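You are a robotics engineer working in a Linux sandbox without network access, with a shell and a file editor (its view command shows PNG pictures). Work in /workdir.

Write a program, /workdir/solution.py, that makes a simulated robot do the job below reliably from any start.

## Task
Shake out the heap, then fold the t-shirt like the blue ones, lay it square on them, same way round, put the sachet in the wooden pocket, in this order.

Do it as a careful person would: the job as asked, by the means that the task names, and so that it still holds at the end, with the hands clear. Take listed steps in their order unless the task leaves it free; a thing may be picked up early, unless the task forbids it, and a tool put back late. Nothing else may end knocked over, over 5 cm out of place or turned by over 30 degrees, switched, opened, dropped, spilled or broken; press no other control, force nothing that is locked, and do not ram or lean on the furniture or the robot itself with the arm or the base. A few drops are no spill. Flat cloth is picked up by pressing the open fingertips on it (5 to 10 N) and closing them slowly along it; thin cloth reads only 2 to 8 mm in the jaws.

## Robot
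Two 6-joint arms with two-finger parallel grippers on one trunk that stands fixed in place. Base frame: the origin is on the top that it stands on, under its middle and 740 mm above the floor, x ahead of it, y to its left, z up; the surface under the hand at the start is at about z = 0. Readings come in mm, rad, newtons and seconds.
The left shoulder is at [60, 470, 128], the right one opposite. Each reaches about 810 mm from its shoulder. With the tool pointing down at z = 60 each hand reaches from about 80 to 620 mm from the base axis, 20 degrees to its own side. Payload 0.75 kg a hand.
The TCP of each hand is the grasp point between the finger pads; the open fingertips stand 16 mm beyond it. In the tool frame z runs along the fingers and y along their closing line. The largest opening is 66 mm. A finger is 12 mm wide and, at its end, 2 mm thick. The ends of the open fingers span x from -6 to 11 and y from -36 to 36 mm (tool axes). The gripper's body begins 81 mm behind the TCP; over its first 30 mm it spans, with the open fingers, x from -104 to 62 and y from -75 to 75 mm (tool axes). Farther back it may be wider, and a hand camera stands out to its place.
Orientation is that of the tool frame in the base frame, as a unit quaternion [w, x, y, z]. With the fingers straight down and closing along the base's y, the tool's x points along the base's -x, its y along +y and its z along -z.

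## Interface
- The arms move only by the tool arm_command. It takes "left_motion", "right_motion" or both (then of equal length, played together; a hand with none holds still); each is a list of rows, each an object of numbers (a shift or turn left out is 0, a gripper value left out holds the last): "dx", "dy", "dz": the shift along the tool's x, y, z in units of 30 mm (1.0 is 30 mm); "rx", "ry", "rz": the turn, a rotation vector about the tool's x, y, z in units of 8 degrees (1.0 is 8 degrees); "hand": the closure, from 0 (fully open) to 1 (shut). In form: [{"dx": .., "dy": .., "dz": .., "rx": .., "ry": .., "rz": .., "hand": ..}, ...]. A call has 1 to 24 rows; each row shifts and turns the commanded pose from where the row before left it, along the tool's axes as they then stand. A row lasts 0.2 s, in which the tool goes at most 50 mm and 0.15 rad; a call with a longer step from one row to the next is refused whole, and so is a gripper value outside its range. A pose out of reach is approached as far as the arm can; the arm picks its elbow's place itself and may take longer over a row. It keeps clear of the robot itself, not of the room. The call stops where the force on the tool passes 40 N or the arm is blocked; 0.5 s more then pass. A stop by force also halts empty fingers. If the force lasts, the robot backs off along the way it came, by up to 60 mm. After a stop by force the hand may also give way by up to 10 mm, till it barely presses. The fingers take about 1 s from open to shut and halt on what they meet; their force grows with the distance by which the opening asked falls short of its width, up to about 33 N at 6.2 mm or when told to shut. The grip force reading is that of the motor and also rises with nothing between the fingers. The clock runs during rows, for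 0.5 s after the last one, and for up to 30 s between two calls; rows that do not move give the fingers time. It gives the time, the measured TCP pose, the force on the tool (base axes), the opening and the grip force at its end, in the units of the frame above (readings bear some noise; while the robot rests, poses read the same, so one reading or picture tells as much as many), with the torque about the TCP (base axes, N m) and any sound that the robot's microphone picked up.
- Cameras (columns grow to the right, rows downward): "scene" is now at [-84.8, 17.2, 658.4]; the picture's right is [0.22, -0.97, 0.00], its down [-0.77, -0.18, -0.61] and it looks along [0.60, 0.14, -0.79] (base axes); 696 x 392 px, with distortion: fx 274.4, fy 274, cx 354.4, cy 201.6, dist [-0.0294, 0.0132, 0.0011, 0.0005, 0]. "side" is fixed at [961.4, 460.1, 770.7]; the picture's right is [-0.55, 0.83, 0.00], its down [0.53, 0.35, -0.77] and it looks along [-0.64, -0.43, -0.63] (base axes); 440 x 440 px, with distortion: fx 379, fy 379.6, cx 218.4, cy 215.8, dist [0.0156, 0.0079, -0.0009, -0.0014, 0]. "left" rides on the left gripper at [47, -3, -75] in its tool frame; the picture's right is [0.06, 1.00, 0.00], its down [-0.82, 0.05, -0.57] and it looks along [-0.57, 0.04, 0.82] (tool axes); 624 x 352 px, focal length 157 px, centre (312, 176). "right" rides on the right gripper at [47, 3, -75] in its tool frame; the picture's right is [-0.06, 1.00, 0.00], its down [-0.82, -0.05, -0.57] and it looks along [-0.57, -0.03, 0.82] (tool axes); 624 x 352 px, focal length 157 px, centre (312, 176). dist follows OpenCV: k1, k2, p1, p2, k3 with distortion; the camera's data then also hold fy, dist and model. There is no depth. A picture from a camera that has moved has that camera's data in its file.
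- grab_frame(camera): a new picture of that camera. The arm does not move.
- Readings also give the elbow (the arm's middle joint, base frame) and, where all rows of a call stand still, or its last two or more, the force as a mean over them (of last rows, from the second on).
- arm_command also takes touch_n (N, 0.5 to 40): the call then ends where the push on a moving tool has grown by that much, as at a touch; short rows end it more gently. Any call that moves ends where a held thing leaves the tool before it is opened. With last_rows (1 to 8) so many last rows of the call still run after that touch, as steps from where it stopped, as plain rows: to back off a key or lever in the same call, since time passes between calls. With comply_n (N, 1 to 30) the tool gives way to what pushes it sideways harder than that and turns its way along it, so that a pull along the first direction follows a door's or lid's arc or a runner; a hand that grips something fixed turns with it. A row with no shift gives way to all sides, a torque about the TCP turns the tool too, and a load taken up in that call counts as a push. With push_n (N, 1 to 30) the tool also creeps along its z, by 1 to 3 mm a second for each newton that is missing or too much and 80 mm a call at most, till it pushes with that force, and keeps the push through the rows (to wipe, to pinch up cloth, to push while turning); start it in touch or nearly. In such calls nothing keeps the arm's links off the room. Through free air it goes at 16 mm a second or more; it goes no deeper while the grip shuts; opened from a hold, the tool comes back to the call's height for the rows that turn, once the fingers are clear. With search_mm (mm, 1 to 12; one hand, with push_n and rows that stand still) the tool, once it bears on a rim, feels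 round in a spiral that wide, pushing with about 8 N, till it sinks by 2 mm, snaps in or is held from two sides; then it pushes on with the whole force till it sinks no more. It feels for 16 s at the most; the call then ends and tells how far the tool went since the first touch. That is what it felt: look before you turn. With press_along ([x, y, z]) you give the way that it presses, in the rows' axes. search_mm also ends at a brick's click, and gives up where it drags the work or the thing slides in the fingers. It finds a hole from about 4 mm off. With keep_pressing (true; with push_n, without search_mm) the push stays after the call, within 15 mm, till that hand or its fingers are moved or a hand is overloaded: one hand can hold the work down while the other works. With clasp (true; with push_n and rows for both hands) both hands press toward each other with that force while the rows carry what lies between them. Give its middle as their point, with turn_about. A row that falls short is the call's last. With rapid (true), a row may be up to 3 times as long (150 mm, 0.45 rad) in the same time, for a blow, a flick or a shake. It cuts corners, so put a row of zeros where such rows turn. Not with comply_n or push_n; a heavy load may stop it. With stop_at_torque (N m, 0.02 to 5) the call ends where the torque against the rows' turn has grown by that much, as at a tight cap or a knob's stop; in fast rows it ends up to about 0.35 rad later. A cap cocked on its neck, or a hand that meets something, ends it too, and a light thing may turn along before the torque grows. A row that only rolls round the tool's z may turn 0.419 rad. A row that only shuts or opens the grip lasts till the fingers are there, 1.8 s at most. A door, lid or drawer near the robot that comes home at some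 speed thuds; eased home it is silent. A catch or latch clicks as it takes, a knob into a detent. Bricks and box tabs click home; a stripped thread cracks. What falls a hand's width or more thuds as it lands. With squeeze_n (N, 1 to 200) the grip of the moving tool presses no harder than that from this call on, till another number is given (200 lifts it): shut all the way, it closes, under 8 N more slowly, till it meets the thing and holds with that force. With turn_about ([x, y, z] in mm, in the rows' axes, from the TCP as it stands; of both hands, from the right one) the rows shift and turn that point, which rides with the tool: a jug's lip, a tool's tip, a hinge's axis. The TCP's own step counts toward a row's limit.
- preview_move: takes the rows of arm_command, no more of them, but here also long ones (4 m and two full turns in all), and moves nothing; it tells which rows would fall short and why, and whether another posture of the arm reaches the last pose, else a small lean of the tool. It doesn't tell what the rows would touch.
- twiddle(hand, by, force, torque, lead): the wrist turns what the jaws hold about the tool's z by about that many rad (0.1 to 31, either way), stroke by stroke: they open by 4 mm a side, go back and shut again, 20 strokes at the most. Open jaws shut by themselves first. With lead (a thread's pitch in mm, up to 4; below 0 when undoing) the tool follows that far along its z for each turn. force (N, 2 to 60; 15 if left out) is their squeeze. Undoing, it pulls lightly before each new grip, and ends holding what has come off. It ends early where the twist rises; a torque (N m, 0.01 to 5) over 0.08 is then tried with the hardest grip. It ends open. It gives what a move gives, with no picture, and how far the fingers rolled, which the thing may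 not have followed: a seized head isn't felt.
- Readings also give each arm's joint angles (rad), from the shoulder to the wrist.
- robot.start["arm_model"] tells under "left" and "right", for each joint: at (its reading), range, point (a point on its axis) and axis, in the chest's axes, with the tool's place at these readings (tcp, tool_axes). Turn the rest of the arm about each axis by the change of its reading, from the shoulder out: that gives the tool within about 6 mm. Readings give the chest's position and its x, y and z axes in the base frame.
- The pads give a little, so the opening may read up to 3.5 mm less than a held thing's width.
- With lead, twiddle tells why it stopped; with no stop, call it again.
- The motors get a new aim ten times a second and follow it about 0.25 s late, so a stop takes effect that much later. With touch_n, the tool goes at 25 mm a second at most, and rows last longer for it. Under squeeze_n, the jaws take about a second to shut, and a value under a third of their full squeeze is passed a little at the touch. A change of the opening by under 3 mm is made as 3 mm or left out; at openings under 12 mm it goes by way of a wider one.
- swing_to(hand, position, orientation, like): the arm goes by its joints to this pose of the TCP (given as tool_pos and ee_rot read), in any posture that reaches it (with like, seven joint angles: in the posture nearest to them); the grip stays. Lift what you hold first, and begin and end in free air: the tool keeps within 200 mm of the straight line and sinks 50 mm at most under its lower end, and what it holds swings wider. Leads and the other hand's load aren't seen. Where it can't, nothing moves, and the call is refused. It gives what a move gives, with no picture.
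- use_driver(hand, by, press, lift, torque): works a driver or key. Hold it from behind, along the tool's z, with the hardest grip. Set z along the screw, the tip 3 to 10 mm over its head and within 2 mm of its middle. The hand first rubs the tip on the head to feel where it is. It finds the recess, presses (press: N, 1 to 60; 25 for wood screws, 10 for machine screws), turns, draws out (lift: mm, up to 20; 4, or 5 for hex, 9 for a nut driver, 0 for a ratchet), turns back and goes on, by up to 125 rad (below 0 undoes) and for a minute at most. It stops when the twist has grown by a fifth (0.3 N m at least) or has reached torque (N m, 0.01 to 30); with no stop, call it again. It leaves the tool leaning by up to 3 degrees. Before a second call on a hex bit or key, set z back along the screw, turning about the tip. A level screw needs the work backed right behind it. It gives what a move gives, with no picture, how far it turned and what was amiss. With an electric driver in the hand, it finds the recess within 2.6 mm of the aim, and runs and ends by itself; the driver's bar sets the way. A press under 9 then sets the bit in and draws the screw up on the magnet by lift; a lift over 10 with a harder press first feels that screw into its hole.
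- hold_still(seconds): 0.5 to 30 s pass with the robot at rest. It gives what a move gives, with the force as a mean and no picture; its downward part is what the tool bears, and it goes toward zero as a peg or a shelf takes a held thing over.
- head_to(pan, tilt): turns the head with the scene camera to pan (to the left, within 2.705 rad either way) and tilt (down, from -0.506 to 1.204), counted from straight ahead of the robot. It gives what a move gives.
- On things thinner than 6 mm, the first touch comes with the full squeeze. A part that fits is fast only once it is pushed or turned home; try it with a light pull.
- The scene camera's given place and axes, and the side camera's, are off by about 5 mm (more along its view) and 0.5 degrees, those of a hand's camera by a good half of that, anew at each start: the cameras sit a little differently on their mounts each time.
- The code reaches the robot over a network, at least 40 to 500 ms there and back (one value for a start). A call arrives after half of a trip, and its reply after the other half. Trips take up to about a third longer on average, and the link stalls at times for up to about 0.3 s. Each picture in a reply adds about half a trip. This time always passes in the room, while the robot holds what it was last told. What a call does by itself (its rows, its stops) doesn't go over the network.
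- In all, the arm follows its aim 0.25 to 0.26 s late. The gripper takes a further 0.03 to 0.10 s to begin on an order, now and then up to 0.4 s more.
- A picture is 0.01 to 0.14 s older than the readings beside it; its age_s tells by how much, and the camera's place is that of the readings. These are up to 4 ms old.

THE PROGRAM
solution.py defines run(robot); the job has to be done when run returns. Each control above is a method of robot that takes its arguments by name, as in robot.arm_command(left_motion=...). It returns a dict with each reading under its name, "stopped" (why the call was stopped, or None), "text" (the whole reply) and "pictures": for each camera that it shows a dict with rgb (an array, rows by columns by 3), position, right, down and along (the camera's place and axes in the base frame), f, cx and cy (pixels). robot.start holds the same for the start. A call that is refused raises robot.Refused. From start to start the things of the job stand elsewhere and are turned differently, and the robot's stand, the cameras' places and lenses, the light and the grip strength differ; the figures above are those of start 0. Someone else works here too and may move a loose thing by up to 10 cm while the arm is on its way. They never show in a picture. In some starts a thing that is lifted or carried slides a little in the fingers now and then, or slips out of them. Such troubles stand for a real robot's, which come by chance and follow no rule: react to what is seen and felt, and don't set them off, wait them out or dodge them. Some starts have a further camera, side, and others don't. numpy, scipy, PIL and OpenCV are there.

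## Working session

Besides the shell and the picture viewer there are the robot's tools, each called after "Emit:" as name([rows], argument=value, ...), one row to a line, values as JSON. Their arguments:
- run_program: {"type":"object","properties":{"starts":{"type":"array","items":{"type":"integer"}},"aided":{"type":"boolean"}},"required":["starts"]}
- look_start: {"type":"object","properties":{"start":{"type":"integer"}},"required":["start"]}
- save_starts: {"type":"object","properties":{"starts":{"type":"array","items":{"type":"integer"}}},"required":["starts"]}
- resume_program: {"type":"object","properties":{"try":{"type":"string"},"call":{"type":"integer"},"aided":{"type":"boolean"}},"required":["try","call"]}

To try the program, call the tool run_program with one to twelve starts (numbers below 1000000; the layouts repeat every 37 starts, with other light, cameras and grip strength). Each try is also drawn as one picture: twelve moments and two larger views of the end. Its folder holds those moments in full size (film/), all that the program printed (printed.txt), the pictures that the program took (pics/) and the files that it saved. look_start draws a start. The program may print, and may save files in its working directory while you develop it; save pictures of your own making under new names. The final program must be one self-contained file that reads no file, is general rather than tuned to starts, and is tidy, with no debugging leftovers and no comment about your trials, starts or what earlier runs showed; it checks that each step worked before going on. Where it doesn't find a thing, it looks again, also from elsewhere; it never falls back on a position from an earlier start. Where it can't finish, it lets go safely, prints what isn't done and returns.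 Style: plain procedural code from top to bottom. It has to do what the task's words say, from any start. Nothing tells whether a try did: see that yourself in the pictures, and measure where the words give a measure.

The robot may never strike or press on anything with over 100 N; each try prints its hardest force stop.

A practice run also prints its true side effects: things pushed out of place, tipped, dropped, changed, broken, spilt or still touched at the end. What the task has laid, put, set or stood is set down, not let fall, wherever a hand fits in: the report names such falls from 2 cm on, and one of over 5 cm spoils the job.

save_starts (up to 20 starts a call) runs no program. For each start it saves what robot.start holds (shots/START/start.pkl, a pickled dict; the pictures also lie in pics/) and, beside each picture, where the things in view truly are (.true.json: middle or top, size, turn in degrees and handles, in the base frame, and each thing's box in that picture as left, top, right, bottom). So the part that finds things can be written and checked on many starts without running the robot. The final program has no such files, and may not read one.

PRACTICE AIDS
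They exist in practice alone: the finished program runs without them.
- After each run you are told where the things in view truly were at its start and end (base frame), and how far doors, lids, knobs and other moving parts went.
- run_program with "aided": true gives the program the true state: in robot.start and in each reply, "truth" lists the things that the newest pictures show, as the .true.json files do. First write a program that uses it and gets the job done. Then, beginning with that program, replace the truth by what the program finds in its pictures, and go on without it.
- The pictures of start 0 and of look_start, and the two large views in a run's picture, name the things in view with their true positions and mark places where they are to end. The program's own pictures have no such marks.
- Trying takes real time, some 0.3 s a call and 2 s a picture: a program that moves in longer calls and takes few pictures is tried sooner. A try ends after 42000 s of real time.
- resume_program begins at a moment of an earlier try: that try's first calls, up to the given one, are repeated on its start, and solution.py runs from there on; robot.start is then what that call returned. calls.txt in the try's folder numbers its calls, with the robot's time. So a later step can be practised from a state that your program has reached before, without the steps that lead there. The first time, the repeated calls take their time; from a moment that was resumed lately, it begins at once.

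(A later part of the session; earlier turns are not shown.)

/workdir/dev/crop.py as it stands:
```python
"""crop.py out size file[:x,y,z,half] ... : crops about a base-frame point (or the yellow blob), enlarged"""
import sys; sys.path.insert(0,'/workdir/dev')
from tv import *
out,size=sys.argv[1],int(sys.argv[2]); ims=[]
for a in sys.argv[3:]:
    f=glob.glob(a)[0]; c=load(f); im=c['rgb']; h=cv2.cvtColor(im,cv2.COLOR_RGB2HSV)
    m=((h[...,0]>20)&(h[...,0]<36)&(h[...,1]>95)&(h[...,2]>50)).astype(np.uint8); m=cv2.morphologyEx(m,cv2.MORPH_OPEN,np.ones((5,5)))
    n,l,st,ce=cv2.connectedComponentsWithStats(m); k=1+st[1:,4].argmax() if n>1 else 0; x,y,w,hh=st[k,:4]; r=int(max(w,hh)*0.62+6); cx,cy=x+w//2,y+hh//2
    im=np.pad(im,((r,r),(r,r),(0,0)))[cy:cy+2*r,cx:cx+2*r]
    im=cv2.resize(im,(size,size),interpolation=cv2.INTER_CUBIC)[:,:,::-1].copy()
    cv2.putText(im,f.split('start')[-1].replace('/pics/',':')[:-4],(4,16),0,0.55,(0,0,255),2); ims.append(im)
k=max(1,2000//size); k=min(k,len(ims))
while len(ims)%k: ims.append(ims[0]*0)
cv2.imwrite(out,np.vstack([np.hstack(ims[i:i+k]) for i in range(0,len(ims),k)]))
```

```bash
cd /workdir; for s in 32 26 5 35; do echo "--- $s"; cut -c1-200 runs/011_start$s/log.txt; done; python3 dev/tv.py -s 260 -c side,left runs/011_start{32,26,5,35} -o view/a.png -w 5
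```

```text
--- 32
layout 32
   board [416.0, 384.0, 13.0] 89.0 [([464.0, 381.0, 39.0], 89.0), ([463.0, 387.0, 18.0], 88.0)]
[above] t=5.5 stop=None
    l p=[439.4 522.3  34.6] err=[ 0.9 -2.5  3.1] ang=[-1.  -0.4 -0. ] F=[0.4, 0.9, 1.9] w=66.0 g=0.0
[down] t=6.7 stop=None
    l p=[440.4 522.3  16.9] err=[ 1.9 -2.5  4.4] ang=[-1.  -0.4 -0.1] F=[-1.2, 1.2, 11.2] w=66.0 g=0.1
[first] t=8.3 stop=None
    l p=[441.3 488.4  17.1] err=[3.5 0.6 4.6] ang=[-0.9 -0.9 -0. ] F=[1.9, 1.7, 9.7] w=66.0 g=0.0
   board [416.0, 365.0, 13.0] 90.0 [([462.0, 368.0, 18.0], 89.0), ([464.0, 363.0, 39.0], 90.0)]
[push] t=9.8 stop=None
    l p=[440.3 430.7  15.9] err=[ 3.4 -2.1  3.4] ang=[-1.1 -0.4  0.2] F=[3.4, 2.1, 12.6] w=66.0 g=0.0
   board [416.0, 308.0, 13.0] 91.0 [([461.0, 310.0, 18.0], 91.0), ([465.0, 307.0, 39.0], 92.0)]
[push] t=11.3 stop=None
    l p=[437.9 377.4  15.4] err=[ 2.  -0.4  2.9] ang=[-1.1 -0.4  0.3] F=[2.5, 2.8, 9.4] w=66.0 g=0.0
   board [418.0, 254.0, 13.0] 93.0 [([462.0, 257.0, 18.0], 92.0), ([467.0, 254.0, 39.0], 93.0)]
   board [418.0, 254.0, 13.0] 93.0 [([467.0, 254.0, 39.0], 93.0), ([462.0, 257.0, 18.0], 92.0)]
   STOPPED None ['left hand out of reach, approached as far as the arm can: row 9 (row 9: joint 6 at its end (1 is at the shoulder); short by 14.0 mm and 0.209 rad)']
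[above] t=15.5 stop=None
    l p=[441.3 198.8 150.8] err=[0. 0. 0.] ang=[0. 0. 0.] F=[-5.8, 4.1, -1.6] w=66.0 g=0.1
   STOPPED None ['left hand out of reach, approached as far as the arm can: row 1 (row 1: joint 6 at its end (1 is at the shoulder); short by 5.0 mm and 0.035 rad)']
[down] t=16.3 stop=None
    l p=[440.9 197.6 148.8] err=[0. 0. 0.] ang=[0. 0. 0.] F=[-5.7, 4.2, -1.9] w=66.0 g=0.0
   STOPPED None ['left hand out of reach, approached as far as the arm can: row 1 (row 1: joint 6 at its end (1 is at the shoulder); short by 8.0 mm and 0.07 rad)']
[first] t=17.3 stop=None
    l p=[440.6 195.9 147.8] err=[0. 0. 0.] ang=[0. 0. 0.] F=[-6.0, 4.5, -1.5] w=66.0 g=0.1
   board [418.0, 254.0, 13.0] 93.0 [([467.0, 254.0, 39.0], 93.0), ([462.0, 257.0, 18.0], 92.0)]
   STOPPED None ['left hand out of reach, approached as far as the arm can: row 1 (row 1: joint 6 at its end (1 is at the shoulder); short by 14.0 mm and 0.105 rad)']
   STOPPED None ['left hand out of reach, approached as far as the arm can: row 1 (row 1: joint 6 at its end (1 is at the shoulder); short by 13.0 mm and 0.105 rad)']
   board [418.0, 254.0, 13.0] 93.0 [([467.0, 254.0, 39.0], 93.0), ([462.0, 257.0, 18.0], 92.0)]
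   STOPPED None ['left hand out of reach, approached as far as the arm can: row 1 (row 1: joint 6 at its end (1 is at the shoulder); short by 29.0 mm and 0.244 rad)']
   board [418.0, 254.0, 13.0] 93.0 [([467.0, 254.0, 39.0], 93.0), ([462.0, 257.0, 18.0], 92.0)]
--- 26
layout 26
   board [469.0, 281.0, 13.0] 78.0 [([515.0, 268.0, 39.0], 78.0), ([516.0, 277.0, 18.0], 77.0)]
[above] t=5.6 stop=None
    l p=[579.  402.5  38.2] err=[2.4 0.1 6.7] ang=[-0.6 -0.3  0.1] F=[2.2, 0.2, 2.4] w=66.1 g=0.2
[down] t=6.8 stop=None
    l p=[579.3 401.7  18.4] err=[ 2.7 -0.7  5.9] ang=[-0.7 -0.3  0.1] F=[1.8, 0.4, 3.8] w=66.1 g=0.0
[first] t=8.4 stop=None
    l p=[575.9 384.9  18.2] err=[ 7.  18.7  5.7] ang=[ 0.3 -1.1  0.4] F=[6.4, 9.8, 10.8] w=66.1 g=0.0
   board [469.0, 281.0, 13.0] 78.0 [([516.0, 277.0, 18.0], 77.0), ([515.0, 268.0, 39.0], 78.0)]
[push] t=9.9 stop=None
    l p=[537.2 324.3  18.2] err=[ 5.1 -1.1  5.7] ang=[-0.9 -0.5  0.3] F=[6.5, 1.0, 12.4] w=65.8 g=0.0
   board [452.0, 219.0, 13.0] 72.0 [([498.0, 207.0, 18.0], 71.0), ([497.0, 202.0, 39.0], 72.0)]
[push] t=11.4 stop=None
    l p=[501.1 283.3  18.2] err=[ 5.8 -1.2  5.7] ang=[-0.8 -0.4  0.3] F=[6.7, 1.2, 11.1] w=65.8 g=0.0
   board [436.0, 171.0, 13.0] 72.0 [([482.0, 159.0, 18.0], 71.0), ([481.0, 154.0, 39.0], 72.0)]
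   board [436.0, 171.0, 13.0] 72.0 [([481.0, 154.0, 39.0], 72.0), ([482.0, 159.0, 18.0], 71.0)]
[above] t=16.9 stop=None
    l p=[357.6  46.9  41.2] err=[ 3.3 -2.2  9.7] ang=[-0.7 -0.5 -0.1] F=[1.2, -1.1, 1.4] w=66.1 g=0.1
[down] t=18.1 stop=None
    l p=[357.6  46.3  23.8] err=[ 3.3 -2.8 11.3] ang=[-0.9 -0.6 -0.2] F=[1.1, -3.6, 7.9] w=65.8 g=0.0
[first] t=19.7 stop=None
    l p=[363.6  72.4  22.7] err=[ -2.2 -11.9  10.2] ang=[-1.5 -0.8 -0.9] F=[2.7, -10.9, 12.0] w=66.1 g=0.0
   board [440.0, 181.0, 13.0] 71.0 [([485.0, 163.0, 39.0], 72.0), ([486.0, 168.0, 18.0], 70.0)]
[push] t=21.1 stop=None
    l p=[402.7 109.2  21.9] err=[ -3.9 -11.9   9.4] ang=[-1.2 -0.3 -0.9] F=[1.6, -9.8, 11.8] w=66.1 g=0.1
   board [464.0, 222.0, 13.0] 74.0 [([510.0, 206.0, 39.0], 75.0), ([510.0, 214.0, 18.0], 74.0)]
[push] t=22.6 stop=None
    l p=[442.4 146.2  21.9] err=[ -5.1 -11.7   9.4] ang=[-1.3 -0.2 -0.7] F=[-0.6, -5.3, 9.4] w=66.1 g=0.1
   board [489.0, 263.0, 13.0] 76.0 [([535.0, 249.0, 39.0], 76.0), ([535.0, 257.0, 18.0], 75.0)]
   board [489.0, 263.0, 13.0] 76.0 [([535.0, 249.0, 39.0], 76.0), ([535.0, 257.0, 18.0], 75.0)]
   board [489.0, 263.0, 13.0] 76.0 [([535.0, 249.0, 39.0], 76.0)]
--- 5
layout 5
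   board [521.0, 327.0, 13.0] 102.0 []
[in] t=5.5 stop=None
    l p=[393.6 297.6  40.7] err=[ 1.5 -2.   7.9] ang=[-0.7 -0.6  0.2] F=[2.0, -0.8, 2.3] w=66.0 g=0.0
[pocket] t=7.7 stop=None
    l p=[326.2 286.6  29.4] err=[ 2.6  1.6 -3.4] ang=[0.4 0.5 0.4] F=[7.5, -2.5, -1.7] w=66.0 g=0.1
   board [474.0, 317.0, 13.0] 101.0 [([522.0, 324.0, 39.0], 102.0), ([518.0, 322.0, 18.0], 101.0)]
[pocket] t=10.0 stop=None
    l p=[230.2 263.2  31.5] err=[ 4.4 -1.1 -1.3] ang=[ 0.1 -0.3  0.3] F=[5.2, -3.0, -0.8] w=66.0 g=0.1
   board [379.0, 295.0, 13.0] 101.0 [([427.0, 302.0, 39.0], 102.0), ([423.0, 300.0, 18.0], 101.0)]
[pocket] t=12.3 stop=None
    l p=[329.3 286.2  35.3] err=[-4.1 -0.9  2.5] ang=[-0.3 -0.2 -0.2] F=[-5.6, 3.1, 0.6] w=66.0 g=0.2
   board [428.0, 302.0, 13.0] 101.0 [([476.0, 308.0, 39.0], 101.0), ([472.0, 306.0, 18.0], 100.0)]
[pocket] t=14.4 stop=None
    l p=[406.7 301.8  35.1] err=[-5.  -2.   2.3] ang=[-0.5 -0.1 -0.2] F=[-8.7, 1.8, 3.3] w=66.0 g=0.2
   board [506.0, 316.0, 13.0] 100.0 [([554.0, 322.0, 39.0], 101.0), ([550.0, 321.0, 18.0], 100.0)]
   board [506.0, 316.0, 13.0] 100.0 [([554.0, 322.0, 39.0], 101.0)]
--- 35
layout 35
   board [359.0, 483.0, 13.0] 101.0 [([407.0, 490.0, 39.0], 102.0), ([403.0, 489.0, 18.0], 100.0)]
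[grip] t=8.8 stop=None
    l p=[244.3 398.4  33.5] err=[ 0.5 -1.1  3.5] ang=[-0.4 -0.4 -0.9] F=[1.2, -0.8, 4.6] w=6.1 g=33.2
[rigid] t=10.9 stop=None
    l p=[228.1 353.2  33.6] err=[4.3 3.7 3.6] ang=[ 0.  -1.3 -2.1] F=[2.2, 11.3, 12.4] w=6.3 g=33.3
   board [346.0, 437.0, 13.0] 99.0 [([395.0, 442.0, 39.0], 99.0), ([391.0, 441.0, 18.0], 98.0)]
[rigid] t=13.3 stop=None
    l p=[208.8 284.3  33.9] err=[5.  4.8 3.9] ang=[-0.1 -1.4 -2.1] F=[1.9, 12.2, 10.1] w=7.8 g=33.4
   board [337.0, 356.0, 13.0] 92.0 [([386.0, 356.0, 39.0], 93.0), ([382.0, 359.0, 18.0], 91.0)]
[rigid] t=15.8 stop=None
    l p=[227.6 341.7  33.1] err=[ 3.8 -7.8  3.1] ang=[-1.1 -0.9 -1.5] F=[2.3, -8.8, 6.9] w=6.5 g=32.6
   board [347.0, 424.0, 13.0] 98.0 [([396.0, 430.0, 39.0], 99.0), ([391.0, 428.0, 18.0], 97.0)]
[rigid] t=17.8 stop=None
    l p=[246.9 393.8  32.9] err=[ 3.1 -5.7  2.9] ang=[-1.2 -0.9 -0.7] F=[1.6, -8.6, 9.2] w=5.9 g=33.1
   board [359.0, 483.0, 13.0] 103.0 [([407.0, 492.0, 39.0], 103.0), ([403.0, 491.0, 18.0], 102.0)]
   board [359.0, 484.0, 13.0] 103.0 [([407.0, 493.0, 39.0], 103.0), ([403.0, 491.0, 18.0], 102.0)]
```

View /workdir/view/a.png

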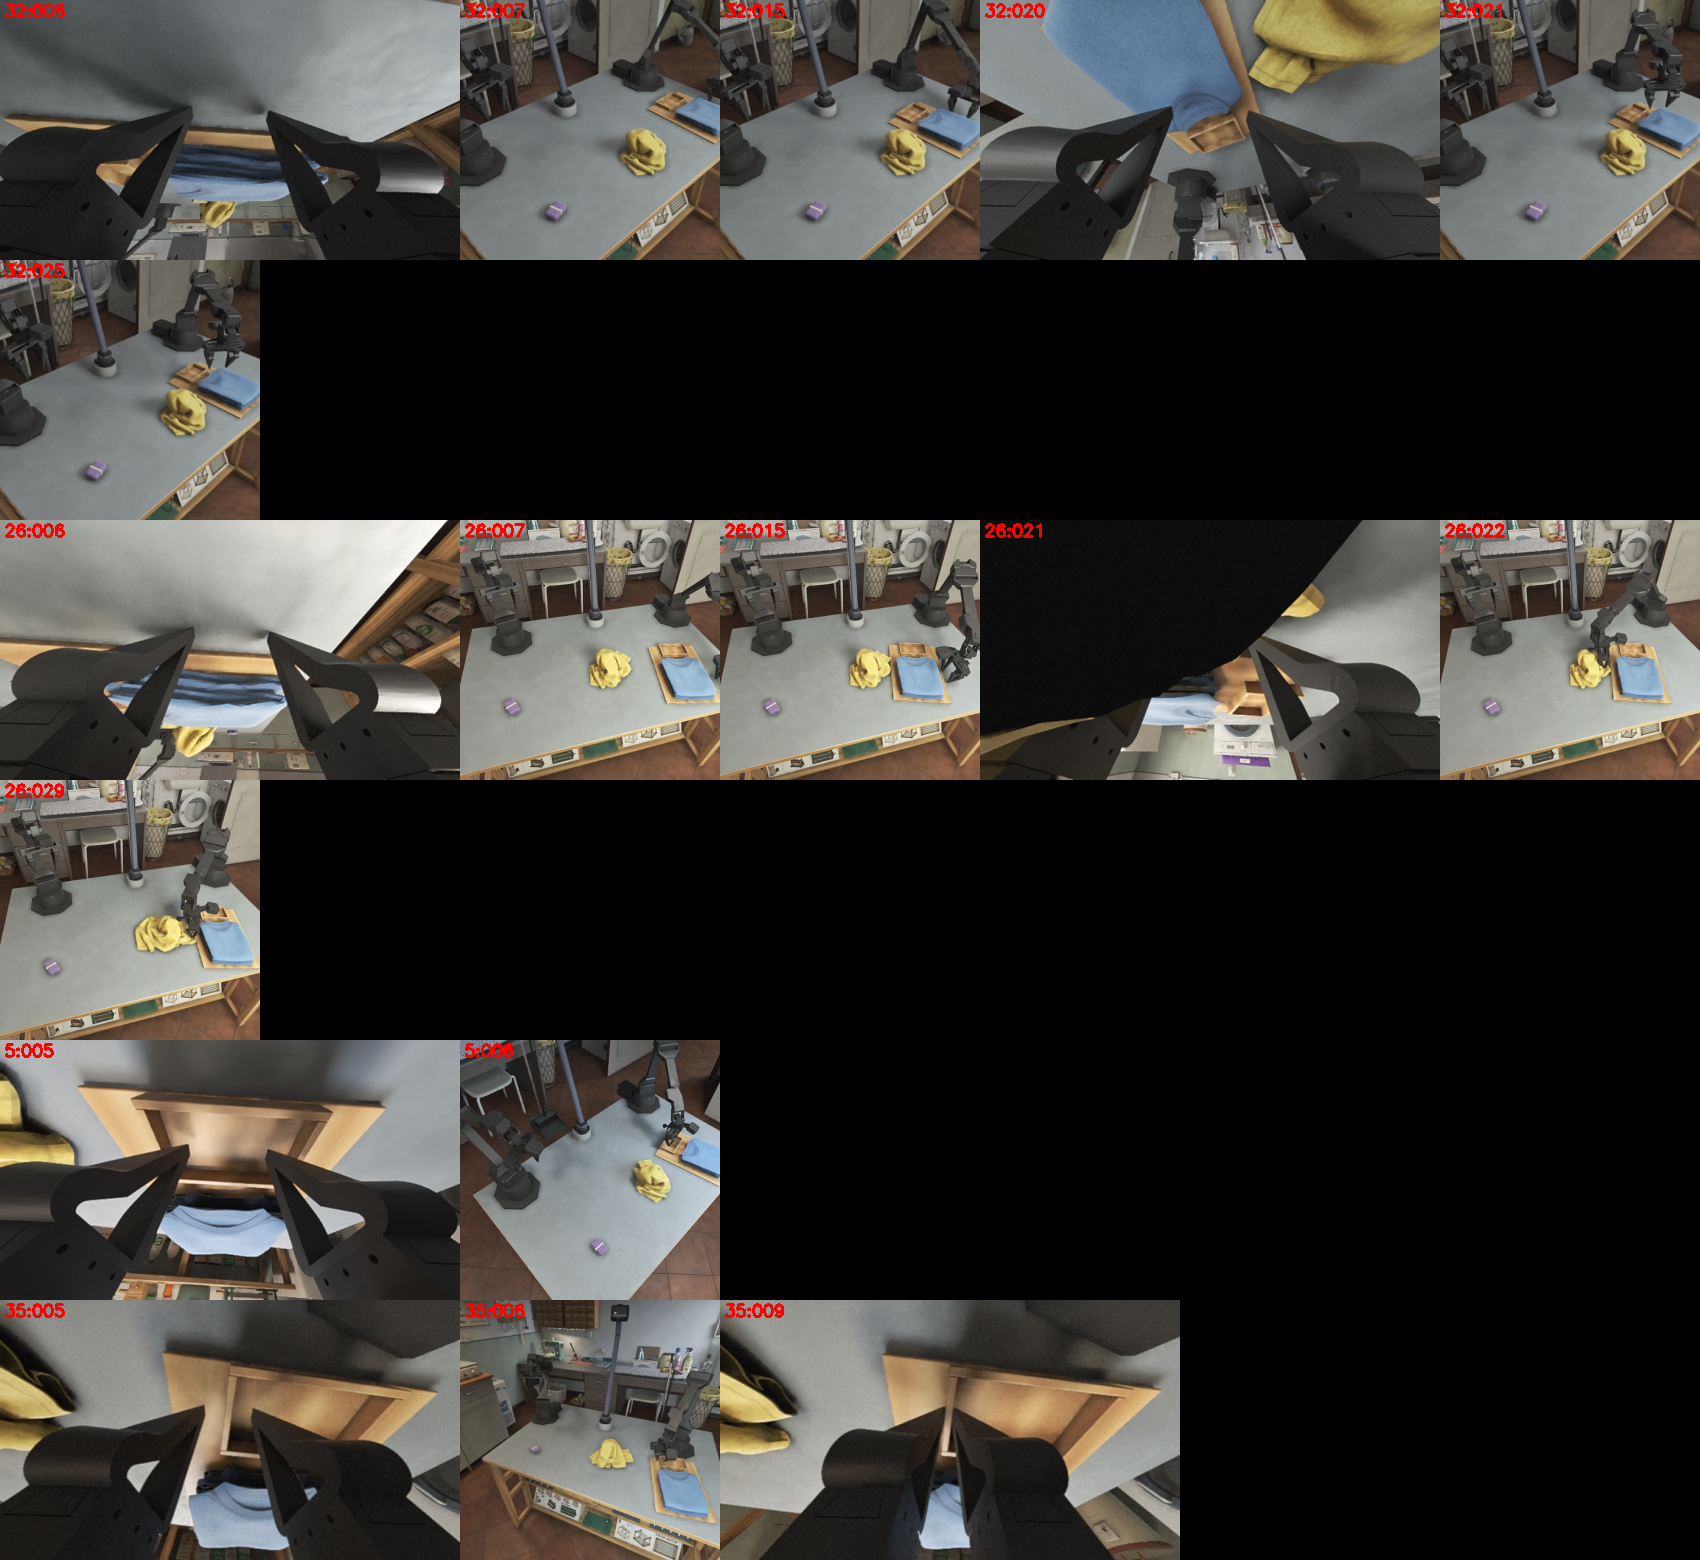

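```bash
cd /workdir
grep -h "truth" runs/008_start9/{log,printed}.txt runs/009_start6/{log,printed}.txt 2>/dev/null| cut -c1-200; ls runs/008_start9/pics runs/009_start6/pics | tr '\n' ' '; python3 dev/crop.py view/a.png 400 'shots/0/pics/000_scene.png' 'shots/4/pics/000_scene.png' shots/32/pics/000_scene.png shots/17/pics/000_scene.png shots/6/pics/000_scene.png $(ls runs/008_start9/pics/*_s*.png | tail -5) $(ls runs/009_start6/pics/*_s*.png | tail -5) runs/010_start17/pics/019_scene.png runs/010_start6/pics/019_scene.png runs/010_start{17,6,26}/pics/02[0-9]_side.png
```

```text
   truth top 40.0 own [[135.0, -157.0, 5.0], [137.0, 141.0, 8.0], [421.0, 149.0, 7.0], [456.0, -175.0, 6.0]] neck [546.0, 8.0, 2.0] open 0.88
   truth top 38.0 own [[135.0, -166.0, 5.0], [137.0, 47.0, 19.0], [417.0, 62.0, 13.0], [456.0, -175.0, 7.0]] neck [539.0, 21.0, 2.0] open 0.69
   truth top 39.0 own [[129.0, -65.0, 17.0], [135.0, 48.0, 20.0], [415.0, 60.0, 13.0], [452.0, 0.0, 8.0]] neck [536.0, 15.0, 4.0] open 0.47
   truth top 31.0 own [[93.0, -194.0, 5.0], [107.0, 108.0, 6.0], [395.0, 127.0, 8.0], [376.0, -196.0, 1.0]] neck [504.0, -39.0, 2.0] open 0.92
   truth top 48.0 own [[89.0, -189.0, 5.0], [106.0, 4.0, 34.0], [408.0, -51.0, 20.0], [372.0, -194.0, 1.0]] neck [499.0, -37.0, 2.0] open 0.6
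   truth top 57.0 own [[71.0, -63.0, 24.0], [106.0, 5.0, 33.0], [405.0, -53.0, 19.0], [381.0, -74.0, 30.0]] neck [496.0, -44.0, 2.0] open 0.4
runs/008_start9/pics: 040_scene.json 040_scene.png 041_scene.json 041_scene.png 043_right.json 043_right.png 044_left.json 044_left.png 048_right.json 048_right.png 049_left.json 049_left.png 051_right.json 051_right.png 052_left.json 052_left.png 055_left.json 055_left.png 056_right.json 056_right.png 057_side.json 057_side.png 059_left.json 059_left.png 060_right.json 060_right.png 062_side.json 062_side.png 063_scene.json 063_scene.png 065_scene.json 065_scene.png 066_side.json 066_side.png 068_left.json 068_left.png 069_right.json 069_right.png 073_left.json 073_left.png 074_right.json 074_right.png 076_left.json 076_left.png 077_right.json 077_right.png 080_left.json 080_left.png 081_right.json 081_right.png 082_side.json 082_side.png 084_left.json 084_left.png 085_right.json 085_right.png 086_side.json 086_side.png 088_scene.json 088_scene.png 090_scene.json 090_scene.png 091_side.json 091_side.png  runs/009_start6/pics: 039_scene.json 039_scene.png 040_scene.json 040_scene.png 042_right.json 042_right.png 043_left.json 043_left.png 047_right.json 047_right.png 048_left.json 048_left.png 051_right.json 051_right.png 052_left.json 052_left.png 054_left.json 054_left.png 055_right.json 055_right.png 056_side.json 056_side.png 059_left.json 059_left.png 060_right.json 060_right.png 061_side.json 061_side.png 062_scene.json 062_scene.png 065_scene.json 065_scene.png 066_side.json 066_side.png 068_left.json 068_left.png 069_right.json 069_right.png 073_left.json 073_left.png 074_right.json 074_right.png 077_left.json 077_left.png 078_right.json 078_right.png 080_left.json 080_left.png 081_right.json 081_right.png 082_side.json 082_side.png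 085_left.json 085_left.png 086_right.json 086_right.png 087_side.json 087_side.png 088_scene.json 088_scene.png 090_scene.json 090_scene.png 091_side.json 091_side.png Traceback (most recent call last):
  File "/workdir/dev/crop.py", line 6, in <module>
    f=glob.glob(a)[0]; c=load(f); im=c['rgb']; h=cv2.cvtColor(im,cv2.COLOR_RGB2HSV)
      ~~~~~~~~~~~~^^^
IndexError: list index out of range
```

View /workdir/view/a.png

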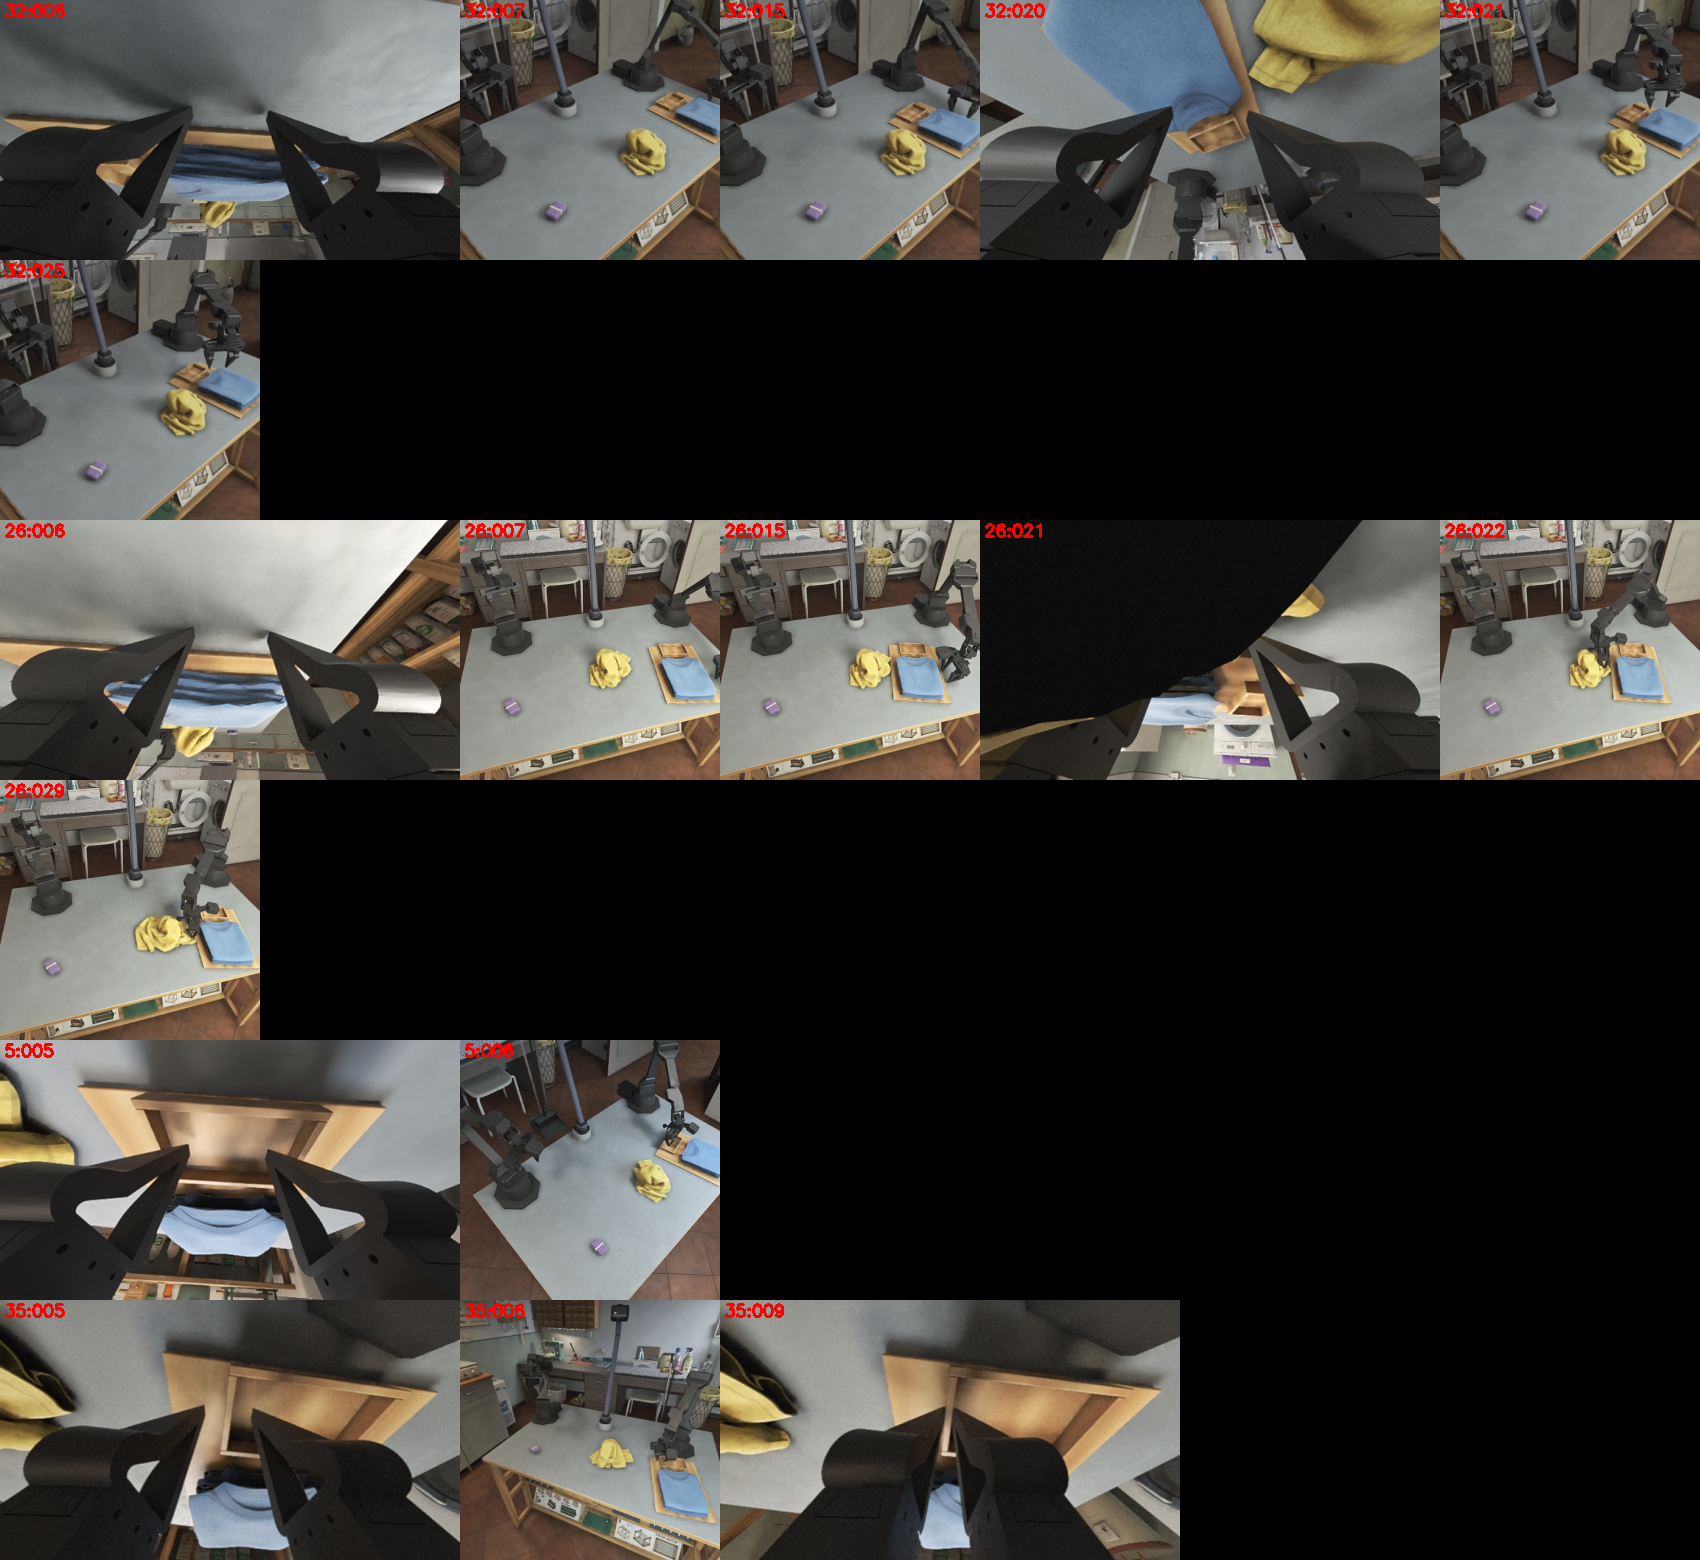

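```bash
cd /workdir && python3 dev/crop.py view/a.png 400 'shots/0/pics/000_scene.png' 'shots/4/pics/000_scene.png' shots/32/pics/000_scene.png shots/17/pics/000_scene.png shots/6/pics/000_scene.png runs/008_start9/pics/{041_scene,065_scene,066_side,090_scene,091_side}.png runs/010_start17/pics/019_scene.png runs/010_start6/pics/019_scene.png $(for s in 17 6 26; do ls runs/010_start$s/pics/*_side.png | sed -n 2p; done)
```

```text
(no output)
```

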